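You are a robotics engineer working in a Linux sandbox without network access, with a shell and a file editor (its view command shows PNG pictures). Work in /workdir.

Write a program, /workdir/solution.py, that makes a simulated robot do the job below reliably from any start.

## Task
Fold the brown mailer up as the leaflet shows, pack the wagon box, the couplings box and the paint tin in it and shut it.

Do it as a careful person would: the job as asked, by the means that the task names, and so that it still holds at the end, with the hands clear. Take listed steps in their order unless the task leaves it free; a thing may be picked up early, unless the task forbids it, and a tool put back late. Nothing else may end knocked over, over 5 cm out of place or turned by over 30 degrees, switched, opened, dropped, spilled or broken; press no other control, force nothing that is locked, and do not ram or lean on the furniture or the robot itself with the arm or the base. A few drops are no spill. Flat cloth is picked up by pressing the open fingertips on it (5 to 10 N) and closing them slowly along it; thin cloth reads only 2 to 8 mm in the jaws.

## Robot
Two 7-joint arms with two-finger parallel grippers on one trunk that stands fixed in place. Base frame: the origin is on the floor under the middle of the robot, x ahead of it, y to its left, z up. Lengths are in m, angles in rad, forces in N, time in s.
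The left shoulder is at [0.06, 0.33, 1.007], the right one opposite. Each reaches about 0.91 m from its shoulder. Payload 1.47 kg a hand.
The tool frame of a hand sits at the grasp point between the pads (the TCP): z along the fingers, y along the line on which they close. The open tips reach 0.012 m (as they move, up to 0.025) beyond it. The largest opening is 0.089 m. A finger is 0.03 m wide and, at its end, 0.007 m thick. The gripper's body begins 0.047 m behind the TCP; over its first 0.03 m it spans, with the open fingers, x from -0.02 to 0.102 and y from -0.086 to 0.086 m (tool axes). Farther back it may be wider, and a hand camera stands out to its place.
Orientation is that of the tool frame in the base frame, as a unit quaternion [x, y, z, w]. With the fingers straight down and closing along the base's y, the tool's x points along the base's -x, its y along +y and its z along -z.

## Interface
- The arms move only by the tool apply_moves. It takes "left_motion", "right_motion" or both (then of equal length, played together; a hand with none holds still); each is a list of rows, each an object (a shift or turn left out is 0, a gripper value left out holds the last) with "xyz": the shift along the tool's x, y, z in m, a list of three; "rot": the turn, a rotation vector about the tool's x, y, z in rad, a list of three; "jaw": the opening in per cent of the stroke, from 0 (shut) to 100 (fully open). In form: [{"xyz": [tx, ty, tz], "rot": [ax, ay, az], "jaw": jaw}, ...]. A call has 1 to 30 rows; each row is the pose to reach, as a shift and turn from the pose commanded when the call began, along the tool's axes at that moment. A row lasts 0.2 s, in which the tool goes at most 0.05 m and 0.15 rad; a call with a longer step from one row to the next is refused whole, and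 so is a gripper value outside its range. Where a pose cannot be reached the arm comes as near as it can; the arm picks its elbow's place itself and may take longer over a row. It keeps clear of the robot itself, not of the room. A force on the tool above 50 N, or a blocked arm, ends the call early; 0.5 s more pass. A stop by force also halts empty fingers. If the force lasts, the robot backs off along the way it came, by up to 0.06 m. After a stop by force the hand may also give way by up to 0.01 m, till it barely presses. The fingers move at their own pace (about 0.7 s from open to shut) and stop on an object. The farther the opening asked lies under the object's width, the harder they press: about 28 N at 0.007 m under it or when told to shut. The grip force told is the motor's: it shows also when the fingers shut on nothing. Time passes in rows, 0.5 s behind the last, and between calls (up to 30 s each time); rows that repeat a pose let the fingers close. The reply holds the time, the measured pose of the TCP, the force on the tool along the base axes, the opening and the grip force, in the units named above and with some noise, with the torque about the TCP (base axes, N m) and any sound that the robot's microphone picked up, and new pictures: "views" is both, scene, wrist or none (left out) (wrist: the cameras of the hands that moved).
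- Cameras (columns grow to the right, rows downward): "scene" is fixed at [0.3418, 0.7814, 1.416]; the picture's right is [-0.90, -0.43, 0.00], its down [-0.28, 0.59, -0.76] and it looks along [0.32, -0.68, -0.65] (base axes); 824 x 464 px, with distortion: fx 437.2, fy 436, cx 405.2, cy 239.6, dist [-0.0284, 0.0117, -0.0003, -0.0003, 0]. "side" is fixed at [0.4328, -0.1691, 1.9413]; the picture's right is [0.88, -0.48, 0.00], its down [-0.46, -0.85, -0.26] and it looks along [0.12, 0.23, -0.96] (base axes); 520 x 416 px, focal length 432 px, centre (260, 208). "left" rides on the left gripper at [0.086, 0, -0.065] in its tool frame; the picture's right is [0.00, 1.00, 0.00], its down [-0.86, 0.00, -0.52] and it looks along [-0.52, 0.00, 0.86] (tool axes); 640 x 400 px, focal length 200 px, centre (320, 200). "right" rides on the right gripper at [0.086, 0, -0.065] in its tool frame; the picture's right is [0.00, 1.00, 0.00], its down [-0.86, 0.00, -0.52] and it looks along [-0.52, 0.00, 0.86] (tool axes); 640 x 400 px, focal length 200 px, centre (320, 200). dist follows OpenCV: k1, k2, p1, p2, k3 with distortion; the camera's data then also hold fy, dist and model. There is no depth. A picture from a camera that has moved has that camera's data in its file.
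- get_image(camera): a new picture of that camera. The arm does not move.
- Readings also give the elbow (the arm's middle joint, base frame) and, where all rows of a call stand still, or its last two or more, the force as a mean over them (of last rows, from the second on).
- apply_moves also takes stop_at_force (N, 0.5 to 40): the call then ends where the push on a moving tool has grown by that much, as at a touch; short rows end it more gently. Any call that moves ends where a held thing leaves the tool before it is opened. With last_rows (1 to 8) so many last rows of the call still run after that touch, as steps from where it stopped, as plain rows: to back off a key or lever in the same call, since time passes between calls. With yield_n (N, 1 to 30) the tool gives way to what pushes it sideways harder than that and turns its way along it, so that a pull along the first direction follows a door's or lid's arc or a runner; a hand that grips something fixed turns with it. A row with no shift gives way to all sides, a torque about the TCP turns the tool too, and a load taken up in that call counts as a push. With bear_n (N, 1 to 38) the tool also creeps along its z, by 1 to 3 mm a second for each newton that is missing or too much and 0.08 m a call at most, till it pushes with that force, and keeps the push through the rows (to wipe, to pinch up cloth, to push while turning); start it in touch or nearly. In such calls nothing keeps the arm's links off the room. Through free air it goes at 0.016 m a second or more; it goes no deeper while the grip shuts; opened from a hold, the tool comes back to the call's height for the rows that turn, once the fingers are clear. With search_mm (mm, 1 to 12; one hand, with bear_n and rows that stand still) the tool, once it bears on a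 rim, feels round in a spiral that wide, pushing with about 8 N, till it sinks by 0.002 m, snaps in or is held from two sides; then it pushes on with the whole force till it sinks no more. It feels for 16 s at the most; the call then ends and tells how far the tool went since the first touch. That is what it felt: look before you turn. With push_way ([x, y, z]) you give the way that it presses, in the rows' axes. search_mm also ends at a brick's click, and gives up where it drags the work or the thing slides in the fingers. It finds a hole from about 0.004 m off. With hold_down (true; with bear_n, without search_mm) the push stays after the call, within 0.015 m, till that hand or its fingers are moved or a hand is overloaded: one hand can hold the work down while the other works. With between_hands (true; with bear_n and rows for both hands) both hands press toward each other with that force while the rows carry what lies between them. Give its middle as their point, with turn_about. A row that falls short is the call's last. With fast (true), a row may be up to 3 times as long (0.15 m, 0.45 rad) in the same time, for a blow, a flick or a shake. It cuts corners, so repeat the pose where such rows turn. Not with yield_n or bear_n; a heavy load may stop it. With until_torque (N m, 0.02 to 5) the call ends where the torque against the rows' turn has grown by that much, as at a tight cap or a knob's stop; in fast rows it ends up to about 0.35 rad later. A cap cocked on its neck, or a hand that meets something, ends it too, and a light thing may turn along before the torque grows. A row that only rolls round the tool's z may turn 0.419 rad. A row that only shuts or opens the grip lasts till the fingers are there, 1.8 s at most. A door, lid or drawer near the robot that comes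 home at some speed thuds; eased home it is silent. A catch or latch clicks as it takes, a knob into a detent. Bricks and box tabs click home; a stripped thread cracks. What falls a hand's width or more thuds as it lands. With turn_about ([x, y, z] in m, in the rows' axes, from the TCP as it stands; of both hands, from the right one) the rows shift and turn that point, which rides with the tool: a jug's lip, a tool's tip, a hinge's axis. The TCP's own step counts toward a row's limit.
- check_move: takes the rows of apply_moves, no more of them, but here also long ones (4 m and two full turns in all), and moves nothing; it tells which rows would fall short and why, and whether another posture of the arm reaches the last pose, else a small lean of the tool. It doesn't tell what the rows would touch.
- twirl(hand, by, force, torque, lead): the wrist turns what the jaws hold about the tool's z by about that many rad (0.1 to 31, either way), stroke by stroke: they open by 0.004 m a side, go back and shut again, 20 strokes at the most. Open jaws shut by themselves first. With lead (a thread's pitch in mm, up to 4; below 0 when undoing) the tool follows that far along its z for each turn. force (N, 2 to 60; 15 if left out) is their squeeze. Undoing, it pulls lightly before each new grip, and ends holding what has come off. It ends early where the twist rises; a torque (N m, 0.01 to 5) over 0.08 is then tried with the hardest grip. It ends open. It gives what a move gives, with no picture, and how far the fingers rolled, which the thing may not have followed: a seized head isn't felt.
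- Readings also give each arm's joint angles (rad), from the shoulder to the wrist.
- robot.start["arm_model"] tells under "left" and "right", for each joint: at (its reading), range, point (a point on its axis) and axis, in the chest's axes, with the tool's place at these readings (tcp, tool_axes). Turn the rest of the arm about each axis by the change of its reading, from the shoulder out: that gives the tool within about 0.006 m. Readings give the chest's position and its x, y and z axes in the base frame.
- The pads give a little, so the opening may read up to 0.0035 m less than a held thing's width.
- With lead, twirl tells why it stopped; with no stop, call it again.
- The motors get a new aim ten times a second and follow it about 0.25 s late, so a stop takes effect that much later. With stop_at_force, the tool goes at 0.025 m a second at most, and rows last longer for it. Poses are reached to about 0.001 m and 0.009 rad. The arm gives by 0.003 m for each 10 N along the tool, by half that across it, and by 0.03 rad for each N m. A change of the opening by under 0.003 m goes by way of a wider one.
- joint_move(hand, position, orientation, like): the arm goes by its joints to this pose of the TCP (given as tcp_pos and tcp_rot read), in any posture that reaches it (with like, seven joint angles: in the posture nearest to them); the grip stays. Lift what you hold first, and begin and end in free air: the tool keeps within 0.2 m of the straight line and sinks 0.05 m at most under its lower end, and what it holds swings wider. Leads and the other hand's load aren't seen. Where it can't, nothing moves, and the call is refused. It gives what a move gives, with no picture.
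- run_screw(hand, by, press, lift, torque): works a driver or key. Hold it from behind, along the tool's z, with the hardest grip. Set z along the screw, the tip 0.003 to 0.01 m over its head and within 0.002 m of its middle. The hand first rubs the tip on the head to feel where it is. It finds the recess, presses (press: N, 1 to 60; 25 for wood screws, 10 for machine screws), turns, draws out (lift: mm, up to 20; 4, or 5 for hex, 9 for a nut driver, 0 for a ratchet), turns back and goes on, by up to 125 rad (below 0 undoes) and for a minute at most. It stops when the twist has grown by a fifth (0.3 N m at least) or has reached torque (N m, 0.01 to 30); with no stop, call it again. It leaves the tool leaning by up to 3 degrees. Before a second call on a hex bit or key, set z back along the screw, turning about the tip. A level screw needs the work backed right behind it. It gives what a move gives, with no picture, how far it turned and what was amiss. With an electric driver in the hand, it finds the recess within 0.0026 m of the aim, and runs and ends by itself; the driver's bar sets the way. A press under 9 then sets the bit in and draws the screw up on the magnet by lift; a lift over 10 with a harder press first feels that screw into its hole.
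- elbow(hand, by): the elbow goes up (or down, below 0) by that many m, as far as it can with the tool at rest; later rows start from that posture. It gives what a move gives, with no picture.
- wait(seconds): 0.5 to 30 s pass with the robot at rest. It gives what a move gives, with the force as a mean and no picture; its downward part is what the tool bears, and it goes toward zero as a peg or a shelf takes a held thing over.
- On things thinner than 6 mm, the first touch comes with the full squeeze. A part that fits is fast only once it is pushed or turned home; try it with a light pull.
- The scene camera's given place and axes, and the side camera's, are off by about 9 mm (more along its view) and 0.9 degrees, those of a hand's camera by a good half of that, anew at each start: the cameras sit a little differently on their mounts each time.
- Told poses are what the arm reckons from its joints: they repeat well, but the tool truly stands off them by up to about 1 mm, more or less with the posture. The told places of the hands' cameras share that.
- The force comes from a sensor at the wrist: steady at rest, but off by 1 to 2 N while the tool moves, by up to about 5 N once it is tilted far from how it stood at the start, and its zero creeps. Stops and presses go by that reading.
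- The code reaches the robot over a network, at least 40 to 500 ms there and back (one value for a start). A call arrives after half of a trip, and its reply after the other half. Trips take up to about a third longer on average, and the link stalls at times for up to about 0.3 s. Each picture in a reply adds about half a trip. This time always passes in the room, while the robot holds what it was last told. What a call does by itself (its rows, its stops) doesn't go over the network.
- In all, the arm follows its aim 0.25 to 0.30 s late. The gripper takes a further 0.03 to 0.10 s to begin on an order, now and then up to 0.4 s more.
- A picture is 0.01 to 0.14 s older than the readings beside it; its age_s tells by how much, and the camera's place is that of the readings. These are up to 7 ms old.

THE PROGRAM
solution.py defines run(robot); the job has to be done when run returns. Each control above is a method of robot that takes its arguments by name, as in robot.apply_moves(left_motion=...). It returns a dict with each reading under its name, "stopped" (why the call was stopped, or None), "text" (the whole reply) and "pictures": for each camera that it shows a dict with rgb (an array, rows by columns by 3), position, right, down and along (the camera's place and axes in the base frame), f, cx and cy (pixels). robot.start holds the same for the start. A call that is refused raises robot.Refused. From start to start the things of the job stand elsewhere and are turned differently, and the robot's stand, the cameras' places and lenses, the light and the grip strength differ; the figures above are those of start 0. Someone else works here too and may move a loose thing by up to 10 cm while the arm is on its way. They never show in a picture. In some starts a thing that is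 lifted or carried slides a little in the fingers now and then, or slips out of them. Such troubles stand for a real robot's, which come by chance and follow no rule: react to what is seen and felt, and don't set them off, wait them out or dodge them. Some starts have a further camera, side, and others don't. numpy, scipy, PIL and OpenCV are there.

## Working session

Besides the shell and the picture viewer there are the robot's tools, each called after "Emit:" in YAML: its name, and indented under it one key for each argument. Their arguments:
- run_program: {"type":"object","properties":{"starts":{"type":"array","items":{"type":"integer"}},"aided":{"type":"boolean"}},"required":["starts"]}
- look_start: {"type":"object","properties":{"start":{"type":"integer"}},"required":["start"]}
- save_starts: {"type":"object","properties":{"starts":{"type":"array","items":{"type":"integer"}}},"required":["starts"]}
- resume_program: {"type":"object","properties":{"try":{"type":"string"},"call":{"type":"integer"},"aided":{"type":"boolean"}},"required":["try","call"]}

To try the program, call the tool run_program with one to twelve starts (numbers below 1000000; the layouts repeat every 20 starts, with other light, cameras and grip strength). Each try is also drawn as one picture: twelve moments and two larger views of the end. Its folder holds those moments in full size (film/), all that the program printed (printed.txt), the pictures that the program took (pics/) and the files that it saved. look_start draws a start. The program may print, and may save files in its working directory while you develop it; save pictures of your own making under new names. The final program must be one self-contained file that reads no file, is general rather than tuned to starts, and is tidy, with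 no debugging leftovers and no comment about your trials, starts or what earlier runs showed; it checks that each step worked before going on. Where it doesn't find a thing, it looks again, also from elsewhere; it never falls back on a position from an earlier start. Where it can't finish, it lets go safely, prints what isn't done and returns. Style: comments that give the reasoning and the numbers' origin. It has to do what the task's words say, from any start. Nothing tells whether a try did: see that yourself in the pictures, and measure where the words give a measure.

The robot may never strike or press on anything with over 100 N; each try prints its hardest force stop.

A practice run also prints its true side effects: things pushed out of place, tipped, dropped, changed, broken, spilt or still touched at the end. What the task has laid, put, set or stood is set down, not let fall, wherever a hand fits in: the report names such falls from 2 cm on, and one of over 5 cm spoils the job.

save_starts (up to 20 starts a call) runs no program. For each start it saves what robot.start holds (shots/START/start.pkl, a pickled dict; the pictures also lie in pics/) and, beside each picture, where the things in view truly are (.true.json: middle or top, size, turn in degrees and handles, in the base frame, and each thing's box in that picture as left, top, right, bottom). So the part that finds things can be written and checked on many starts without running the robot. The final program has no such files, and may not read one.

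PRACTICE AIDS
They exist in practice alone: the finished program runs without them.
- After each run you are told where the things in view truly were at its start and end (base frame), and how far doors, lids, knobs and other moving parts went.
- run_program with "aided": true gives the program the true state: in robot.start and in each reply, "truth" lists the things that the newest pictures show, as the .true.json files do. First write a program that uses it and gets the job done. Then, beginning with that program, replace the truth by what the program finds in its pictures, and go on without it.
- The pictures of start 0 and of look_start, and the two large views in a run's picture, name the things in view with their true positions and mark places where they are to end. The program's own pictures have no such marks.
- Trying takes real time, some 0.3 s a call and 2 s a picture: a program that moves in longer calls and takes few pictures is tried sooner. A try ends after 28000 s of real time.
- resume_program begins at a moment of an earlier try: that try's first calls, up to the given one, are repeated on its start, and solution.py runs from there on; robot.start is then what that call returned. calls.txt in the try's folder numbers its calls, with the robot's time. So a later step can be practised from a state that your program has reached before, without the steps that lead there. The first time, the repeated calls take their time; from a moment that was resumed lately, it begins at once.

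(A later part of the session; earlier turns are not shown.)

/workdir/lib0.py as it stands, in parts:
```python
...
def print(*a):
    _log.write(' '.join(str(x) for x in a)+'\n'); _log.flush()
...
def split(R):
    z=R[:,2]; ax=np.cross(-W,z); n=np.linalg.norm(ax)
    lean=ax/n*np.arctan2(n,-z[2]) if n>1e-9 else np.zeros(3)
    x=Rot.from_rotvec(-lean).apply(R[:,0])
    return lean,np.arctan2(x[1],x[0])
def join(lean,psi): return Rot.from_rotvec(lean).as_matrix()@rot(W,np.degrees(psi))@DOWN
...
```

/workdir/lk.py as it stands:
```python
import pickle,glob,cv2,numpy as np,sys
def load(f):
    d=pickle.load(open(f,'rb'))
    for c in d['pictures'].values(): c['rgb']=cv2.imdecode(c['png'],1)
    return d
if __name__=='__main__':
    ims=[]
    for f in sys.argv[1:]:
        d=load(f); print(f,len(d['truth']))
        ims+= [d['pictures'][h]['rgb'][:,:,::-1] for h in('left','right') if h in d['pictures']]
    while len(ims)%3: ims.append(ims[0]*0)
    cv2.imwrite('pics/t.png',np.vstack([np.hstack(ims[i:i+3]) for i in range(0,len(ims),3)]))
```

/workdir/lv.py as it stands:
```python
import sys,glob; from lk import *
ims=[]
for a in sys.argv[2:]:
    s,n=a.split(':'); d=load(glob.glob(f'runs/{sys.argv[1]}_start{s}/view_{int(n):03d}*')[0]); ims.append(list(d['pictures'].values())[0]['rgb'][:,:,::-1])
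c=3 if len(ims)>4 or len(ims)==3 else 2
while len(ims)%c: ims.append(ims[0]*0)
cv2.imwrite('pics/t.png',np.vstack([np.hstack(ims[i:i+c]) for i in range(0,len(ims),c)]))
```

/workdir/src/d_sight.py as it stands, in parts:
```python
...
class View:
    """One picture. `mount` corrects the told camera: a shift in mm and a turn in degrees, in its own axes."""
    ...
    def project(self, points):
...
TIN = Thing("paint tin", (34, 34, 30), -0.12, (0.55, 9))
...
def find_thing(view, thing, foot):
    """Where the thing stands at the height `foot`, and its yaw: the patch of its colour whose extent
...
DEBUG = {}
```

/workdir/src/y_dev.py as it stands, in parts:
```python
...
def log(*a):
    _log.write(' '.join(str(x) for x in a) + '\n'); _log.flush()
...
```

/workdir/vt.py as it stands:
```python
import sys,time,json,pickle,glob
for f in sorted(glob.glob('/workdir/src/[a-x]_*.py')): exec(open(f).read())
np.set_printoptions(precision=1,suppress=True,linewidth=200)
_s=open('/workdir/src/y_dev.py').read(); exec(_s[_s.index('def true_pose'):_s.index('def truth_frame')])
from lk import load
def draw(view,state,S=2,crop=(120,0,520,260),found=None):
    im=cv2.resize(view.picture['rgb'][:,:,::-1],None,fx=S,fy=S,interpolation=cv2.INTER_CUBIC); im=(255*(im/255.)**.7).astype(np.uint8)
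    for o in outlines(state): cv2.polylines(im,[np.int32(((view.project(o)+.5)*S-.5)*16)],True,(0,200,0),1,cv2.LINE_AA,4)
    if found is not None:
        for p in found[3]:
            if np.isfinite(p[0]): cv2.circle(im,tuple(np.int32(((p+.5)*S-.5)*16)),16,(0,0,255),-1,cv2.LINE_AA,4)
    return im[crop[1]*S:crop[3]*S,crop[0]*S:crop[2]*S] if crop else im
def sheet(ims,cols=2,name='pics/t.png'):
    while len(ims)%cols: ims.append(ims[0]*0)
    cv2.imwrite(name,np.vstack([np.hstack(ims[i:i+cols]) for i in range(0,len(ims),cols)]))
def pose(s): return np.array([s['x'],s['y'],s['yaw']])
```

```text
truly, parts that move: brown mailer right lid wing turns from 90 (shut) to 0 (open) degrees: 0 at the start, 0 to 0.2 on the way, 0.2 at the end; brown mailer right back ear turns from 90 (shut) to 0 (open) degrees: 0 at the start, 0 to 144.2 on the way, 89.5 at the end; brown mailer lid turns from 90 (shut) to 0 (open) degrees: -0 at the start, -51.9 to 29.5 on the way, -23.3 at the end; brown mailer tuck flap turns from 90 (shut) to 0 (open) degrees: -0 at the start, -0.1 to 40.8 on the way, 17.2 at the end; brown mailer back wall turns from 90 (shut) to 0 (open) degrees: -0 at the start, -0.3 to 129.3 on the way, 85 at the end; brown mailer right outer wall turns from 90 (shut) to 0 (open) degrees: -0 at the start, -0.2 to 90.4 on the way, 89.5 at the end; brown mailer right wall top turns from 90 (shut) to 0 (open) degrees: 0 at the start, 0 to 99.1 on the way, 93.8 at the end; brown mailer right inner wall turns from 90 (shut) to 0 (open) degrees: 0 at the start, 0 to 108.2 on the way, 85.5 at the end
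Broke off: the left hand fell short
Broke off: the left hand fell short
Broke off: the paint tin is not in the jaws
Broke off: stopped in row 4 (right hand): the force on the tool changed by as much as was asked; the commanded pose now lies on the row's line, as far along as the tool got
Broke off: stopped in row 4 (right hand): the force on the tool changed by as much as was asked; the commanded pose now lies on the row's line, as far along as the tool got
Stopped: the paint tin could not be put in. Not done: pack the goods; crease the lid's flaps; put the wings in; shut the lid.

start 33: the program ran to its end; ended at 837 s after 400 calls; force stops 3, the hardest at 50 N; side effects: none; picture: runs/059_start33/film.png
truly, at the start (base frame, m): brown mailer middle [0.341, 0.263, 0.741], turned -64.0 degrees; wagon box middle [0.448, -0.068, 0.761], turned -14.0 degrees; brown mailer inside top [0.345, 0.264, 0.743], turned -64.0 degrees; couplings box middle [0.433, -0.147, 0.756], turned -25.0 degrees; paint tin middle [0.39, -0.212, 0.761], turned -18.0 degrees; goods board middle [0.425, -0.139, 0.743], turned -18.0 degrees; brown mailer back wall middle [0.42, 0.3, 0.741], turned to -0.0 degrees (shut 90.0, open 0.0); brown mailer right back ear middle [0.468, 0.196, 0.741], turned to 0.0 degrees (shut 90.0, open 0.0); brown mailer right outer wall middle [0.395, 0.151, 0.741], turned to -0.0 degrees (shut 90.0, open 0.0); brown mailer front wall middle [0.263, 0.225, 0.741], turned to 0.0 degrees (shut 90.0, open 0.0); brown mailer lid middle [0.497, 0.337, 0.741], turned to -0.0 degrees (shut 90.0, open 0.0); brown mailer right wall top middle [0.409, 0.12, 0.741], turned to 0.0 degrees (shut 90.0, open 0.0); brown mailer left back ear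 middle [0.369, 0.403, 0.741], turned to 0.0 degrees (shut 90.0, open 0.0); brown mailer left outer wall middle [0.288, 0.374, 0.741], turned to -0.0 degrees (shut 90.0, open 0.0); brown mailer right front ear middle [0.313, 0.122, 0.741], turned to -0.0 degrees (shut 90.0, open 0.0); brown mailer right lid wing middle [0.542, 0.243, 0.741], turned to 0.0 degrees (shut 90.0, open 0.0)
truly, at the end (base frame, m): brown mailer middle [0.384, 0.148, 0.741], turned -86.0 degrees; wagon box middle [0.365, 0.17, 0.758], turned 93.0 degrees; brown mailer inside top [0.388, 0.148, 0.743], turned -86.0 degrees; couplings box middle [0.409, 0.173, 0.753], turned 93.0 degrees; paint tin middle [0.39, 0.094, 0.758], turned 57.0 degrees; brown mailer right wall top middle [0.39, 0.058, 0.803], turned to 90.5 degrees (shut 90.0, open 0.0); brown mailer left wall top middle [0.378, 0.238, 0.802], turned to 91.8 degrees (shut 90.0, open 0.0); brown mailer right lid wing middle [0.393, 0.066, 0.778], turned to 89.0 degrees (shut 90.0, open 0.0); brown mailer right outer wall middle [0.39, 0.054, 0.772], turned to 89.5 degrees (shut 90.0, open 0.0); brown mailer right back ear middle [0.422, 0.06, 0.772], turned to 89.5 degrees (shut 90.0, open 0.0); brown mailer right inner wall middle [0.39, 0.062, 0.772], turned to 88.9 degrees (shut 90.0, open 0.0); brown mailer left back ear middle [0.411, 0.24, 0.772], turned to 89.5 degrees (shut 90.0, open 0.0); brown mailer left lid wing middle [0.383, 0.23, 0.778], turned to 89.0 degrees (shut 90.0, open 0.0); brown mailer right front ear middle [0.356, 0.056, 0.773], turned to 89.4 degrees (shut 90.0, open 0.0); brown mailer lid middle [0.388, 0.148, 0.8], turned to 94.2 degrees (shut 90.0, open 0.0); brown mailer left outer wall middle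 [0.378, 0.241, 0.772], turned to 89.5 degrees (shut 90.0, open 0.0)
truly, parts that move: brown mailer back wall turns from 90 (shut) to 0 (open) degrees: -0 at the start, -0.2 to 131.7 on the way, 87.8 at the end; brown mailer right back ear turns from 90 (shut) to 0 (open) degrees: 0 at the start, 0 to 144.7 on the way, 89.5 at the end; brown mailer right outer wall turns from 90 (shut) to 0 (open) degrees: -0 at the start, -0.1 to 90.4 on the way, 89.5 at the end; brown mailer front wall turns from 90 (shut) to 0 (open) degrees: 0 at the start, 0 to 132.4 on the way, 85 at the end; brown mailer lid turns from 90 (shut) to 0 (open) degrees: -0 at the start, -52.5 to 94.2 on the way, 94.2 at the end; brown mailer right wall top turns from 90 (shut) to 0 (open) degrees: 0 at the start, -0.2 to 98.9 on the way, 90.5 at the end; brown mailer left back ear turns from 90 (shut) to 0 (open) degrees: 0 at the start, 0 to 145.8 on the way, 89.5 at the end; brown mailer left outer wall turns from 90 (shut) to 0 (open) degrees: -0 at the start, -0 to 90.4 on the way, 89.5 at the end
Broke off: stopped in row 3 (right hand): the force on the tool passed its limit at 50 N (the readings are from after the stop); the commanded pose is now the measured one
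The mailer is folded, packed and shut.
```

```bash
cd /workdir && cp -r src src_059
./lh 059 30 "put the wings" | sed -E 's/[lr](iw|wt)=[0-9]+ //g; s/ (l|r)(fe|be|o|t|i)=[0-9]+//g' | grep -E "LOOK|share|STEP|TROUBLE|RESUME|^in|down|lifted" | head -24; for s in 21 24 26 31 32 35 37 39 33; do ./lg 059 start$s | tail -3 | head -2 | sed -E 's/ (l|r)(fe|be|o|t|i)=[0-9]+//g' | tr '\n' ' '; echo; done
```

```text
STEP put the wings in call=330 t=811
RESUME stopped in row 7 (right hand): the held thing left the tool; the comma 7
share 0.93 [5769, 5748]
LOOK v53 t=847 (405,133,740.0,-91) err[0.4 0.1 -0.1] front=88 back=87 lid=141 tuck=189 lw=88 rw=86
STEP shut the lid call=344 t=847
RESUME stopped in row 5 (left hand): the held thing left the tool; the comman 0
in t=871 L e[1 2 3] F[1 -2 6] w52 R e[0 0 -1] F[1 2 0] w0 | bw=88 fw=85 llw=88 l=73 tf=111 M[1 -5 1] 0 0
down t=873 L e[0 2 3] F[0 0 5] w73 R e[0 0 0] F[1 1 0] w0 | bw=88 fw=85 llw=89 l=85 tf=92 M[1 -6 1] 0 0
lifted t=875 R e[0 0 -1] F[1 1 0] w0 | bw=88 fw=85 llw=89 l=85 rlw=89 tf=92 M[1 -6 1] 0 0
share 0.89 [4054, 3962]
LOOK v55 t=894 (399,133,740.0,-91) err[0.2 0.1 -0.1] front=88 back=87 lid=170 tuck=254 lw=88 rw=86
in t=916 R e[0 1 -1] F[1 1 0] w0 | bw=88 fw=85 llw=89 l=95 tf=84 M[0 -5 1] 1 0
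down t=918 R e[0 1 -1] F[1 1 0] w0 | bw=88 fw=85 llw=89 l=95 tf=84 M[0 -5 1] 1 0
lifted t=919 R e[0 1 -1] F[1 1 1] w0 | bw=88 fw=85 llw=89 l=95 rlw=89 tf=84 M[0 -5 1] 1 0
share 0.9 [4009, 3995]
LOOK v57 t=939 (395,133,740.0,-90) err[0.9 0.2 -0.1] front=88 back=87 lid=170 tuck=254 lw=88 rw=86
in t=961 R e[0 0 -2] F[1 1 0] w0 | bw=88 fw=85 llw=89 l=95 tf=84 M[0 -6 1] 1 0
down t=963 R e[0 0 -2] F[1 1 0] w0 | bw=88 fw=85 llw=89 l=95 tf=84 M[0 -6 1] 1 0
lifted t=964 | bw=88 fw=85 llw=89 l=95 rlw=89 tf=84 M[0 -6 1] 1 0
share 0.9 [4007, 4032]
LOOK v59 t=984 (390,133,740.0,-89) err[0.3 0.4 0.1] front=88 back=87 lid=170 tuck=252 lw=88 rw=86
in t=1007 R e[0 -1 -1] F[1 1 0] w0 | bw=88 fw=85 llw=89 l=94 tf=84 M[0 -6 1] 2 0
down t=1009 | bw=88 fw=85 llw=89 l=94 tf=84 M[0 -6 1] 2 0
lifted t=1010 R e[0 -1 -1] F[1 1 0] w0 | bw=88 fw=85 llw=89 l=94 rlw=89 tf=84 M[0 -6 1] 2 0
share 0.9 [4179, 4033] LOOK v49 t=784 (404,129,739.4,-88) err[-0.2 -0.7 0.1] front=85 back=87 lid=179 tuck=267 lw=88 rw=88 
share 0.87 [4175, 4093] LOOK v49 t=692 (408,129,739.7,-87) err[0.8 -0.7 0.2] front=84 back=88 lid=179 tuck=267 lw=87 rw=88 
share 0.85 [3946, 3825] LOOK v51 t=700 (397,130,739.5,-89) err[2.1 0.3 0.1] front=90 back=91 lid=173 tuck=256 lw=87 rw=85 
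share 0.99 [4203, 3967] LOOK v50 t=694 (395,130,739.3,-88) err[-0.7 0.2 -0.2] front=85 back=88 lid=178 tuck=267 lw=88 rw=87 
share 0.83 [4029, 3969] LOOK v51 t=799 (404,127,739.8,-87) err[1.3 -0.2 0.3] front=87 back=88 lid=179 tuck=267 lw=87 rw=87 
share 0.92 [3844, 3723] LOOK v52 t=849 (407,130,739.6,-88) err[0.6 0.5 0.2] front=88 back=92 lid=178 tuck=262 lw=88 rw=94 
share 0.94 [3813, 3583] LOOK v51 t=699 (405,130,739.7,-91) err[0.1 -0.6 -0.3] front=86 back=87 lid=179 tuck=267 lw=87 rw=87 
share 0.88 [4073, 3883] LOOK v53 t=801 (399,130,739.1,-87) err[-1.6 0.5 0.1] front=88 back=86 lid=178 tuck=267 lw=88 rw=87 
share 0.86 [4003, 3997] LOOK v59 t=837 (383,148,739.9,-86) err[-1.1 0.4 -0.1] front=88 back=86 lid=178 tuck=267 lw=88 rw=87 
```

```bash
cd /workdir && ./lh 059 36 "lock the right" | sed -E 's/[l](iw|wt|ow)=[0-9]+ //g' | grep -v share | head -40
```

```text
STEP lock the right side wall call=144 t=331
pushed t=345 L e[-1 5 9] F[0 0 17] w0 R e[8 2 2] F[12 -4 11] w89 | bw=66 fw=64 lbe=80 lfe=81 rbe=79 rfe=81 M[1 1 1] 0 0
curl t=352 L e[-2 5 9] F[-2 0 17] w0 | bw=66 fw=64 lbe=80 lfe=80 rbe=79 rfe=81 riw=7 row=69 rwt=11 M[-1 1 1] 0 0
off t=354 L e[-2 5 9] F[-2 0 18] w0 | bw=66 fw=64 lbe=80 lfe=80 rbe=79 rfe=81 row=31 rwt=5 M[-1 1 1] 0 0
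on ears t=357 L e[0 2 4] F[-2 1 7] w89 | bw=65 fw=65 lbe=82 lfe=81 row=30 rwt=5 M[-1 0 1] 0 0
RESUME stopped in row 4 (right hand): the force on the tool passed its limit 0
RESUME stopped in row 3 (right hand): the force on the tool passed its limit 0
TROUBLE stopped in row 3 (right hand): the force on the tool passed its limit at 50 N (the readings are from after the stop)
LOOK v31 t=370 (447,224,739.8,-94) err[0.3 0.5 -0.1] front=65 back=64 lid=40 tuck=54 lfe=83 lbe=83 lo=22 lt=18 rfe=84 rbe=83 ro=33
on ears t=388 L e[0 2 4] F[-1 1 6] w89 | bw=62 fw=65 lbe=80 lfe=80 l=-24 rbe=79 rfe=81 M[0 0 1] 0 0
RESUME stopped in row 8 (right hand): the force on the tool passed its limit 0
raise t=396 L e[0 2 3] F[-1 1 6] w89 R e[0 1 1] F[1 1 1] w20 | lbe=79 lfe=79 rbe=81 rfe=82 riw=5 row=74 rwt=9 M[0 0 2] 0 0
upright t=398 L e[0 2 3] F[-2 1 6] w81 | lbe=79 lfe=80 rbe=84 rfe=84 riw=5 row=74 rwt=9 M[0 0 1] 0 0
upright t=404 L e[0 1 3] F[-1 1 5] w71 | lbe=80 lfe=80 rbe=86 rfe=86 riw=5 row=74 rwt=9 M[0 0 2] 0 0
upright t=410 L e[0 1 3] F[-1 1 5] w61 | lbe=80 lfe=80 rbe=88 riw=5 row=74 rwt=9 M[0 0 2] 0 0
up t=412 L e[0 1 3] F[-1 0 5] w61 R e[1 2 1] F[1 2 1] w60 | lbe=81 lfe=82 riw=11 rwt=43 M[0 -1 1] 0 0
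HEARD ['right hand out of reach, approached as far as the arm can: row 2 (row 2: joint 1 at its end (1 is at the shoulder); short by 0.004 m and 0.07 rad)']
SHORT right [89.6 -0.7 77.2] for [75.8 -3.6 54.7] [3.067, -0.756, -2.314, 2.217, -0.449, -0.187, -2.126] [-0.9 0.5 4.7] [0 1 2.2]
TROUBLE the right hand fell short ['act:1291', 'side_wall:879', 'go:862', 'go:195']
LOOK v35 t=439 (462,278,739.8,-102) err[1 0.1 0.1] front=68 back=68 lid=43 tuck=59 lfe=83 lbe=78 lo=19 lt=19 rfe=88 rbe=82 ro=49 rt=21 ri=8
HEARD ['left hand out of reach, approached as far as the arm can: row 5 (row 5: the arm is stretched; short by 0.017 m and 0.035 rad)']
SHORT left [-158.3 154.5 219.5] for [-10 183 171.9] [-0.019, 1.038, -0.195, 0.461, 0.026, 2.039, 1.213] [-0.2 0.2 -0.9] [-0.3 -0.8 0.5]
TROUBLE the left hand fell short ['act:1286', 'bring_to_work_place:1194', 'drag:760', 'go:195']
HEARD ['left hand out of reach, approached as far as the arm can: row 3 (row 3: the arm is stretched; short by 0.034 m and 0.0 rad)']
SHORT left [-158.6 154.6 221.6] for [-158.2 182.7 283.5] [-0.023, 1.051, -0.194, 0.433, 0.028, 2.053, 1.215] [-0.6 0.4 -0.5] [0 -0.5 0.6]
SHORT right [143.7 19.4 292.4] for [143.6 18.8 308.7] [0.436, 0.195, 0.272, 1.765, 0.443, 0.89, 0.471] [-0.9 0.5 -0.6] [0.1 -0.2 0.1]
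TROUBLE the right hand fell short ['<lambda>:1367', 'lock_side:1295', 'attempt:1162', 'look:1143', 'views:1111', 'ready:217', 'go:195']
19:51:15
```

```bash
cd /workdir && ./lg 059 start29 | grep -E "LOOK|STEP|TROUBLE|RESUME|SHORT|HEARD|hover|tray|work at|^paint|^at |^grip|^down|^over t=[6-9]|^[0-9]" | sed -E 's/ (l|r)(fe|be|o|t|i|iw|wt|ow)=[0-9]+//g; s/np.float64//g; s/array//g; s/([0-9]\.[0-9])[0-9]+/\1/g' | sed -n '/STEP raise the back/,$p' | cut -c1-200 | head -70; head -5 runs/059_start36/calls.txt
```

```text
STEP raise the back wall call=88 t=160
28 t=182 L e[-1 3 4] F[-2 6 3] w89 R e[-5 2 14] F[2 -3 22] w0 | bw=6 l=27 tf=8 M[-2 -2 5] 1 1
HEARD ['left hand out of reach, approached as far as the arm can: row 3 (row 3: the arm is stretched; short by 0.0 m and 0.0 rad)']
SHORT left [38.1 237.9 61.6] for [38 250.6 27.3] [0.2, 1.2, 0.0, 0.4, -0.0, 1.6, -1.4] [0.2 0 -0.1] [2.2 -3 22.4]
TROUBLE the left hand fell short ['<lambda>:1230', 'back_wall:743', 'go:195']
HEARD ['left hand out of reach, approached as far as the arm can: row 3 (row 3: the arm is stretched; short by 0.0 m and 0.0 rad)']
SHORT left [37.5 238.3 65] for [38.4 256.2 260] [0.2, 1.2, 0.0, 0.4, -0.0, 1.6, -1.4] [0.2 -0.2 -0.3] [-0.5 0.3 -0.3]
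LOOK v29 t=193 (459,232,739.3,-97) err[-0.4 0.2 0.1] lid=6 tuck=-9
28 t=210 L e[1 1 1] F[0 3 0] w89 R e[-5 2 14] F[2 -2 22] w0 | bw=10 l=25 tf=4 M[0 -2 3] 1 0
HEARD ['left hand out of reach, approached as far as the arm can: row 3 (row 3: the arm is stretched; short by 0.0 m and 0.0 rad)']
SHORT left [39.4 242.5 60.9] for [38 250.6 27.3] [0.2, 1.3, 0.0, 0.3, 0.0, 1.7, -1.4] [0.1 -0.1 -0.1] [1.7 -2 22.2]
TROUBLE the left hand fell short ['<lambda>:1230', 'back_wall:743', 'go:195']
HEARD ['left hand out of reach, approached as far as the arm can: row 3 (row 3: the arm is stretched; short by 0.0 m and 0.0 rad)']
SHORT left [38.9 243.1 65.1] for [39.2 260.7 260] [0.2, 1.3, 0.0, 0.3, 0.0, 1.7, -1.4] [0.2 -0.3 0] [-0.6 0.2 0]
LOOK v31 t=220 (452,221,739.3,-96) err[-0.3 0.3 0] lid=7 tuck=123
28 t=236 L e[-1 1 2] F[0 3 0] w89 R e[-5 3 14] F[1 -2 22] w0 | bw=10 l=25 tf=4 M[-1 -1 3] 1 0
25 t=241 L e[-1 -1 1] F[0 2 0] w89 R e[-5 3 14] F[2 -3 24] w0 | bw=10 l=23 tf=3 M[-1 -2 3] 1 0
90 t=244 R e[-5 3 14] F[2 -3 24] w0 | bw=65 l=30 tf=4 M[-1 -2 3] 1 3
LOOK v33 t=262 (449,220,739.3,-95) err[-0.2 -1.1 0.1] back=67 lid=80 tuck=83
STEP raise the front wall call=129 t=262
2.9
LOOK v35 t=281 (503,220,739.3,-90) err[0.5 -0.3 0] back=67 lid=80 tuck=82
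LOOK v37 t=320 (501,222,739.3,-90) err[0 0.1 0.2] front=69 back=66 lid=80 tuck=81
STEP fold the right ears in call=157 t=320
LOOK v39 t=364 (502,222,739.3,-89) err[0.2 0.3 0] front=63 back=63 lid=76 tuck=77
STEP fold the left ears in call=174 t=364
LOOK v41 t=411 (501,221,739.3,-90) err[0.2 -0.2 0.1] front=65 back=64 lid=77 tuck=78
STEP curl the left side wall call=192 t=411
LOOK v43 t=452 (501,219,739.3,-89) err[-0.1 -0.7 0] front=65 back=63 lid=77 tuck=78
STEP bend the lid back call=210 t=452
at ear t=463 | bw=63 fw=65 l=13 M[-1 0 2] 0 0
grip t=465 | bw=63 fw=65 l=13 M[-1 2 3] -1 0
2.9
LOOK v45 t=490 (503,221,739.3,-91) err[0.2 0.4 -0.1] front=64 back=65 lid=39 tuck=64
STEP lock the right side wall call=226 t=490
9.1 27.8
HEARD ['heard: click, click']
LOOK v47 t=566 (498,217,739.3,-92) err[-2.6 0.4 -0.4] front=91 back=85 lid=63 tuck=80
STEP lock the left side wall call=260 t=566
9.1 25.3
HEARD ['heard: click, click']
LOOK v49 t=620 (499,217,739.3,-91) err[-1.1 0.8 -0.1] front=88 back=84 lid=61 tuck=79
STEP pack the goods call=286 t=620
2.9
LOOK v51 t=639 (511,130,739.3,-90) err[-1.9 0.3 0] front=90 back=83 lid=62 tuck=79
hover (([609.7, -275.1, 745.3]), (184.7)) (([611.5, -277.7, 746.1]), (5.7))
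at t=652 | l=-24 tf=17 M[0 2 2] 0 0
grip t=654 | l=-24 tf=17 M[0 2 2] 0 0
41.3 [-0.5 0.5 0.2]
over t=658 R e[-1 0 -3] F[-1 1 0] w41 | bw=85 fw=87 M[0 2 2] 0 0
41.3
down t=660 | bw=85 fw=87 M[0 3 2] 0 0 | stopped in row 5 (right hand)
tray [('wagon box', (([-24 , -16.9, 3]), (89.4))), ('couplings box', (([337.4, 80.3, 3]), (92.4))), ('paint tin', None)]
hover (([598.2, -194.9, 745.3]), (-6.8)) (([599.1, -195.6, 746.1]), (-4.9))
at t=673 | M[0 0 2] 0 0
grip t=675 | M[0 0 2] 0 0
51.1 [-0.5 0.3 0.5]
over t=680 | bw=85 fw=87 l=-24 M[0 0 2] 0 0
51.1
down t=682 | bw=85 fw=87 l=-24 M[-1 1 2] 0 0 | stopped in row 6 (right hand)
tray [('wagon box', (([-24 , -16.7, 3]), (89.5))), ('couplings box', (([-21.4, 29.5, 3]), (89.4))), ('paint tin', None)]
hover (([616.9, -119.1, 745.3]), (42.7)) (([621.2, -121.6, 746.1]), (-108.5))
at t=695 | bw=85 l=-24 M[-1 1 2] 0 0
grip t=697 | bw=85 l=-24 M[-1 1 2] 0 0
34.1 [-0.5 0.5 0.6]
over t=702 | bw=85 fw=87 l=-24 M[-1 1 2] 0 0
34.1
down t=704 R e[0 0 0] F[-1 0 2] w34 | bw=85 fw=87 l=-24 M[-1 1 2] 0 0 | stopped in row 6 (right hand)
tray [('wagon box', (([-23.8, -16.9, 3]), (90.0))), ('couplings box', (([-21.1, 29.5, 3]), (88.3))), ('paint tin', None)]
paint tin None
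1 3.7 s joint_move
2 5.5 s joint_move
3 5.8 s get_image
4 6.1 s get_image
5 10.7 s joint_move
```

```bash
cd /workdir && ./lg 059 start29 | grep -E "LOOK|STEP|TROUBLE|RESUME|SHORT|hover|tray|^paint|^grip" | sed -E 's/ (l|r)(fe|be|o|t|i|iw|wt|ow)=[0-9]+//g; s/np.float64//g; s/array//g; s/([0-9]\.[0-9])[0-9]+/\1/g' | sed -n '/paint tin None/,$p' | cut -c1-140 | head -8; ls runs/059_start29/view_05[2-9]*; python3 lv.py 059 29:56 29:57; python3 -c "
import cv2; im=cv2.imread('/workdir/pics/t.png'); cv2.imwrite('/workdir/pics/t.png',im[:260])"
```

```text
paint tin None
paint tin None
paint tin (([515.2, 80.2, 745.3]), (-185.3))
hover None (([515.2, 80.2, 745.3]), (-185.3))
paint tin None
paint tin None
paint tin (([514.7, 80 , 745.3]), (-154.9))
hover None (([514.7, 80 , 745.3]), (-154.9))
runs/059_start29/view_052_right.pkl
runs/059_start29/view_053_right.pkl
runs/059_start29/view_054_right.pkl
runs/059_start29/view_055_right.pkl
runs/059_start29/view_056_right.pkl
runs/059_start29/view_057_right.pkl
runs/059_start29/view_058_right.pkl
runs/059_start29/view_059_right.pkl
```

View /workdir/pics/t.png

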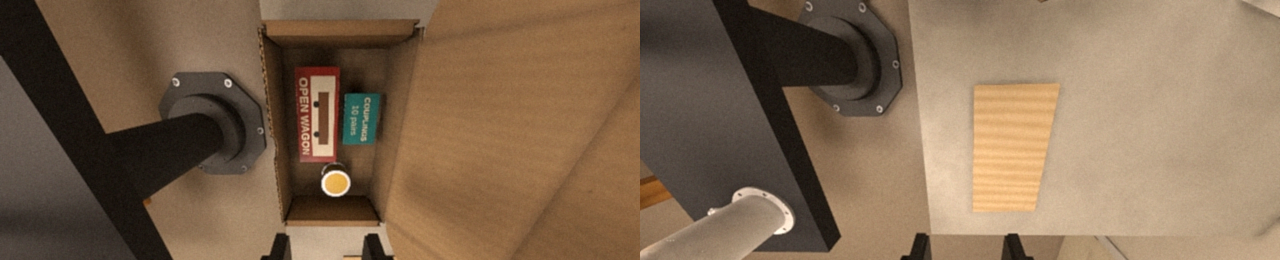

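```bash
cd /workdir && cat > g7.py <<'E'
exec(open('vt.py').read())
ims=[]
for run in sorted(glob.glob('runs/05[89]_*')):
    for f in sorted(glob.glob(run+'/view_*right.pkl')):
        d=load(f); p=d['pictures']['right']; st=d['state']
        if 'paint tin' not in d['truth']: continue
        t=np.array(d['truth']['paint tin']['centre'])*1000
        if not (abs(p['position'][2]*1000-st['z']-255)<12 and np.hypot(t[0]-st['x'],t[1]-st['y'])<80): continue
        v=View('right',p,st['z'],d['mounts']['right']); r=find_thing(v,TIN,st['z']+3)
        c=v.project((t+[0,0,15])[None])[0].astype(int); sl=np.s_[c[1]-2:c[1]+3,c[0]-2:c[0]+3]
        print(run[5:],f[-13:-10],r and r[0]-t,[round(x[0],1) for x in DEBUG['fits'][:2]],'hue %.2f red %.2f light %.2f'%(v.hue[sl].mean(),v.red[sl].mean(),v.light[sl].mean()))
        ims.append(cv2.resize(p['rgb'][c[1]-30:c[1]+30,c[0]-30:c[0]+30,::-1],None,fx=2,fy=2))
sheet(ims,len(ims))
E
python3 g7.py
```

```text
058_start7 009 [ -0.7   0.2 -14.9] [np.float64(1.6), np.float64(1.6)] hue -0.26 red 1.00 light 0.75
059_start21 040 [  1.1  -1.4 -15.6] [np.float64(1.5), np.float64(1.5)] hue -0.21 red 0.84 light 0.86
059_start24 040 [  0.7  -0.9 -15.3] [np.float64(0.6), np.float64(0.6)] hue -0.30 red 1.12 light 0.76
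059_start26 042 [  1.1   0.4 -15.5] [np.float64(0.6), np.float64(0.6)] hue -0.29 red 1.08 light 0.76
059_start29 056 None [] hue -0.16 red 0.67 light 0.96
059_start29 076 None [] hue -0.17 red 0.61 light 1.40
059_start29 096 None [] hue -0.16 red 0.52 light 1.36
059_start29 116 None [] hue -0.18 red 0.54 light 1.30
059_start30 046 [  0.2  -2.3 -15. ] [np.float64(2.1), np.float64(2.1)] hue -0.32 red 1.15 light 0.78
059_start31 041 [ -1.3  -0.5 -15.7] [np.float64(1.1), np.float64(1.1)] hue -0.31 red 1.10 light 0.80
059_start32 042 [  1.6  -1.5 -15.2] [np.float64(0.6), np.float64(0.6)] hue -0.33 red 1.23 light 0.71
059_start33 044 [ -0.5  -1.3 -15.1] [np.float64(1.1), np.float64(1.1)] hue -0.45 red 1.47 light 0.74
059_start35 043 [  1.1  -1.1 -15.4] [np.float64(1.2), np.float64(1.2)] hue -0.30 red 1.12 light 0.79
059_start37 042 [  0.6  -1.  -15.3] [np.float64(1.0), np.float64(1.0)] hue -0.27 red 1.04 light 0.70
059_start39 044 [  0.1  -0.1 -15.9] [np.float64(1.5), np.float64(1.5)] hue -0.26 red 1.01 light 0.79
```

```bash
cd /workdir && cat > ls_ <<'E'
#!/usr/bin/env python3
# ls_ run : per start, looks per step and troubles
import sys,glob,re
for d in sorted(glob.glob(f'/workdir/runs/{sys.argv[1]}_*'),key=lambda d:int(d.split('start')[1])):
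    out=[]; step=None
    for l in open(d+'/log.txt'):
        if l.startswith('STEP'): step=[''.join(w[0] for w in l.split(' call')[0].split()[1:] if w!='the'),0,'']; out.append(step)
        elif l.startswith('LOOK') and step: step[1]+=1
        elif l.startswith('TROUBLE'): step[2]+='T'+('f' if 'limit' in l else 's' if 'short' in l else 'd' if 'left the' in l else '')
        elif l.startswith('RESUME') and 'limit' in l: step[2]+='!'
    print(d.split('_')[1],*[f'{a}{n if n!=1 else ""}{c}' for a,n,c in out if n!=1 or c],'->',out[-1][0])
E
chmod +x ls_; ./ls_ 059; ./lg 059 start39 | sed -n '/STEP pack/,/STEP crease/p' | grep -E "TROUBLE|hover|tray|^wagon|^[0-9]|HEARD|^grip" | sed -E 's/ (l|r)(fe|be|o|t|i|iw|wt|ow)=[0-9]+//g; s/np.float64//g; s/array//g; s/([0-9]\.[0-9])[0-9]+/\1/g' | cut -c1-150 | head -16; python3 - <<'E'
import sys; sys.path.insert(0,'/workdir')
from lk import load; import glob
for f in sorted(glob.glob('/workdir/runs/059_start39/view_03[3-9]*right.pkl')):
    t=load(f)['truth'].get('wagon box'); print(f[-13:-10],t and (t['centre'],t['yaw'],t['tilt']))
E
```

```text
start21 lbo7 pg2 -> sl
start24 lbo7 pg2 -> sl
start26 lbo6 rfw3! pg2 -> sl
start29 lbo12! rbw3TsTs rfw2 pgTTTT -> pg
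start30 lbo8!!Tf!!!Tf rfw3! pg2 sl4T -> sl
start31 lbo6!! rfw2 pg2 -> sl
start32 lbo6 rfw3! pg2 -> sl
start33 lbo6 rfw2 lrsw2!!Tf! pg2 sl4 -> sl
start35 lbo6 rfw2 clsw2 pg2 -> sl
start36 lbo6 lrsw2!!Tf!TsTsTs -> lrsw
start37 lbo7 rfw2 pg2 -> sl
start39 lbo6 pg2TdT -> sl
2.7
hover (([573.1, -285.9, 745.1]), (-62.7)) (([574.3, -287.9, 745.5]), (119.0))
grip t=517 | fw=86 l=-23 tf=18 M[1 2 2] 0 0
41.3 [0.1 -0.3 0.3]
HEARD ['heard: thud']
TROUBLE stopped in row 18 (right hand): the held thing left the tool
tray [('wagon box', (([180.7, -8.7, 3]), (191.9))), ('couplings box', (([377.1, 216 , 3]), (117.2))), ('paint tin', (([375.1, 295.6, 3]), (-9.1)))]
wagon box (([422.9, -50.9, 745.1]), (10.6))
hover (([423.7, -50.9, 745.1]), (10.5)) (([422.9, -50.9, 745.1]), (10.6))
grip t=539 | bw=84 fw=86 l=-23 tf=18 M[1 2 2] 0 0
33.5 [-0.1 -0.2 -0.1]
TROUBLE the wagon box is not in the jaws ['pack:933']
tray [('wagon box', (([263.1, -10.9, 3]), (11.9))), ('couplings box', (([376.8, 215.2, 3]), (109.5))), ('paint tin', (([375.4, 295.3, 3]), (-8.8)))]
wagon box (([421.3, -132.6, 745.1]), (10.6))
hover (([422.2, -133.1, 745.1]), (11.8)) (([421.3, -132.6, 745.1]), (10.6))
grip t=559 | bw=84 fw=86 M[1 2 2] 0 0
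033 ([0.574, -0.288, 0.761], 117.0, 0)
034 ([0.422, -0.053, 0.755], -169.0, 0)
035 ([0.422, -0.053, 0.755], -169.0, 0)
036 ([0.422, -0.053, 0.755], -169.0, 0)
037 ([0.421, -0.135, 0.755], -168.0, 0)
038 ([0.421, -0.135, 0.755], -168.0, 0)
039 ([0.421, -0.135, 0.755], -168.0, 0)
```

```bash
cd /workdir
./lg 059 start30 | sed -n '1,/STEP raise the back/p' | grep -vE "^(blank|calib|wagon|coupl|paint|touch|heights)" | sed -E 's/np.float64//g; s/array//g; s/([0-9]\.[0-9])[0-9]+/\1/g; s/stopped in //; s/: the force on the tool passed its limit.*\)/ LIMIT/; s/: the force on the tool passed its limit/ LIMIT/' | cut -c1-150 | head -24; for s in 26 32; do ./lh 059 $s "raise the front" "fold the right" | grep -v -E "share|drag" | sed -E 's/stopped in //; s/: the force on the tool passed its limit/ LIMIT/; s/(bw|l)=[0-9]+ //g' | sed -n 4,10p; done
```

```text
runs/059_start30
STEP lay the blank out call=0 t=0
LOOK v4 t=21 (340,45,740.0,-111) err[-2.1 -0.4 0.2]
LOOK v4 t=21 (343,45,739.9,-111) err
edge 188.3 flat at 365.0 175.0
slide 1 32.2 [-173.7 -35.3 0] (([-55., 0., 0]), ([190., 0., 0])) 51.0
on blank t=37 L e[0 0 4] F[0 -3 8] w0 R e[-1 1 4] F[3 0 11] w0 | M[0 0 1] 0 0
RESUME row 3 (right hand) LIMIT 6
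RESUME row 4 (right hand) LIMIT 6
TROUBLE row 4 (right hand) LIMIT
LOOK v7 t=46 (350,66,739.9,-110) err[0.4 0 -0.1]
slide 1 30.2 [-147.7 -31.7 0] (([-55., 172., 0]), ([190., 0., 0])) 70.6
on blank t=53 L e[0 1 4] F[0 0 5] w0 R e[0 0 4] F[2 -1 10] w0 | M[0 0 2] 0 0
RESUME row 4 (right hand) LIMIT 8
RESUME row 8 (right hand) LIMIT 4
RESUME row 4 (right hand) LIMIT 4
TROUBLE row 4 (right hand) LIMIT
LOOK v9 t=63 (376,126,739.9,-100) err[0.3 0.4 -0.1]
slide 1 14.6 [-65.8 -22.6 0] (([-55., 172., 0]), ([190., 0., 0])) 109.3
on blank t=71 L e[-1 1 4] F[-1 -2 8] w0 R e[-1 1 4] F[2 -2 9] w0 | M[1 -1 2] 0 0
slid t=74 L e[1 2 4] F[3 2 7] w0 R e[0 0 4] F[3 -1 9] w0 | M[-46 -11 2] 11 0
LOOK v11 t=79 (373,174,739.9,-89) err[0.4 0.6 -0.1]
LOOK v11 t=87 (373,174,740.0,-89) err
LOOK v19 t=113 (373,174,740.0,-89) err[0.6 0.1 -0.1]
held t=123 L e[2 9 13] F[2 5 23] w0 | M[0 -1 1] 0 0
pushed t=126 L e[1 9 13] F[2 5 23] w0 R e[-1 -7 2] F[3 -12 6] w44 | M[0 -1 1] 0 0
(3, 17) t=127 L e[1 9 13] F[2 5 22] w0 R e[0 -9 -4] F[2 -13 0] w44 | M[0 0 1] 0 0
RESUME row 2 (left hand) LIMIT a 0
(12, 18) t=130 L e[1 9 13] F[2 4 25] w0 | M[0 4 1] 1 0
(25, 23) t=131 L e[1 9 13] F[2 4 25] w0 | M[0 4 1] 1 0
off t=132 L e[1 9 13] F[2 5 24] w0 R e[1 3 0] F[0 -1 1] w41 | M[0 4 1] 1 0
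held t=142 L e[2 9 13] F[1 4 24] w0 | M[0 0 1] 0 0
pushed t=145 L e[2 9 13] F[1 4 23] w0 R e[-2 -7 2] F[1 -11 7] w44 | M[0 0 1] 0 0
(3, 17) t=146 L e[1 9 13] F[1 5 22] w0 R e[0 -9 -3] F[1 -12 0] w44 | M[0 1 1] 0 0
RESUME row 2 (left hand) LIMIT a 0
(12, 19) t=149 L e[1 9 13] F[0 4 25] w0 | M[-1 5 1] 1 0
(25, 24) t=150 L e[1 9 13] F[0 4 25] w0 | M[-1 5 1] 1 0
off t=152 L e[1 9 13] F[1 5 25] w0 R e[1 1 1] F[1 1 2] w42 | M[-1 5 1] 1 0
```

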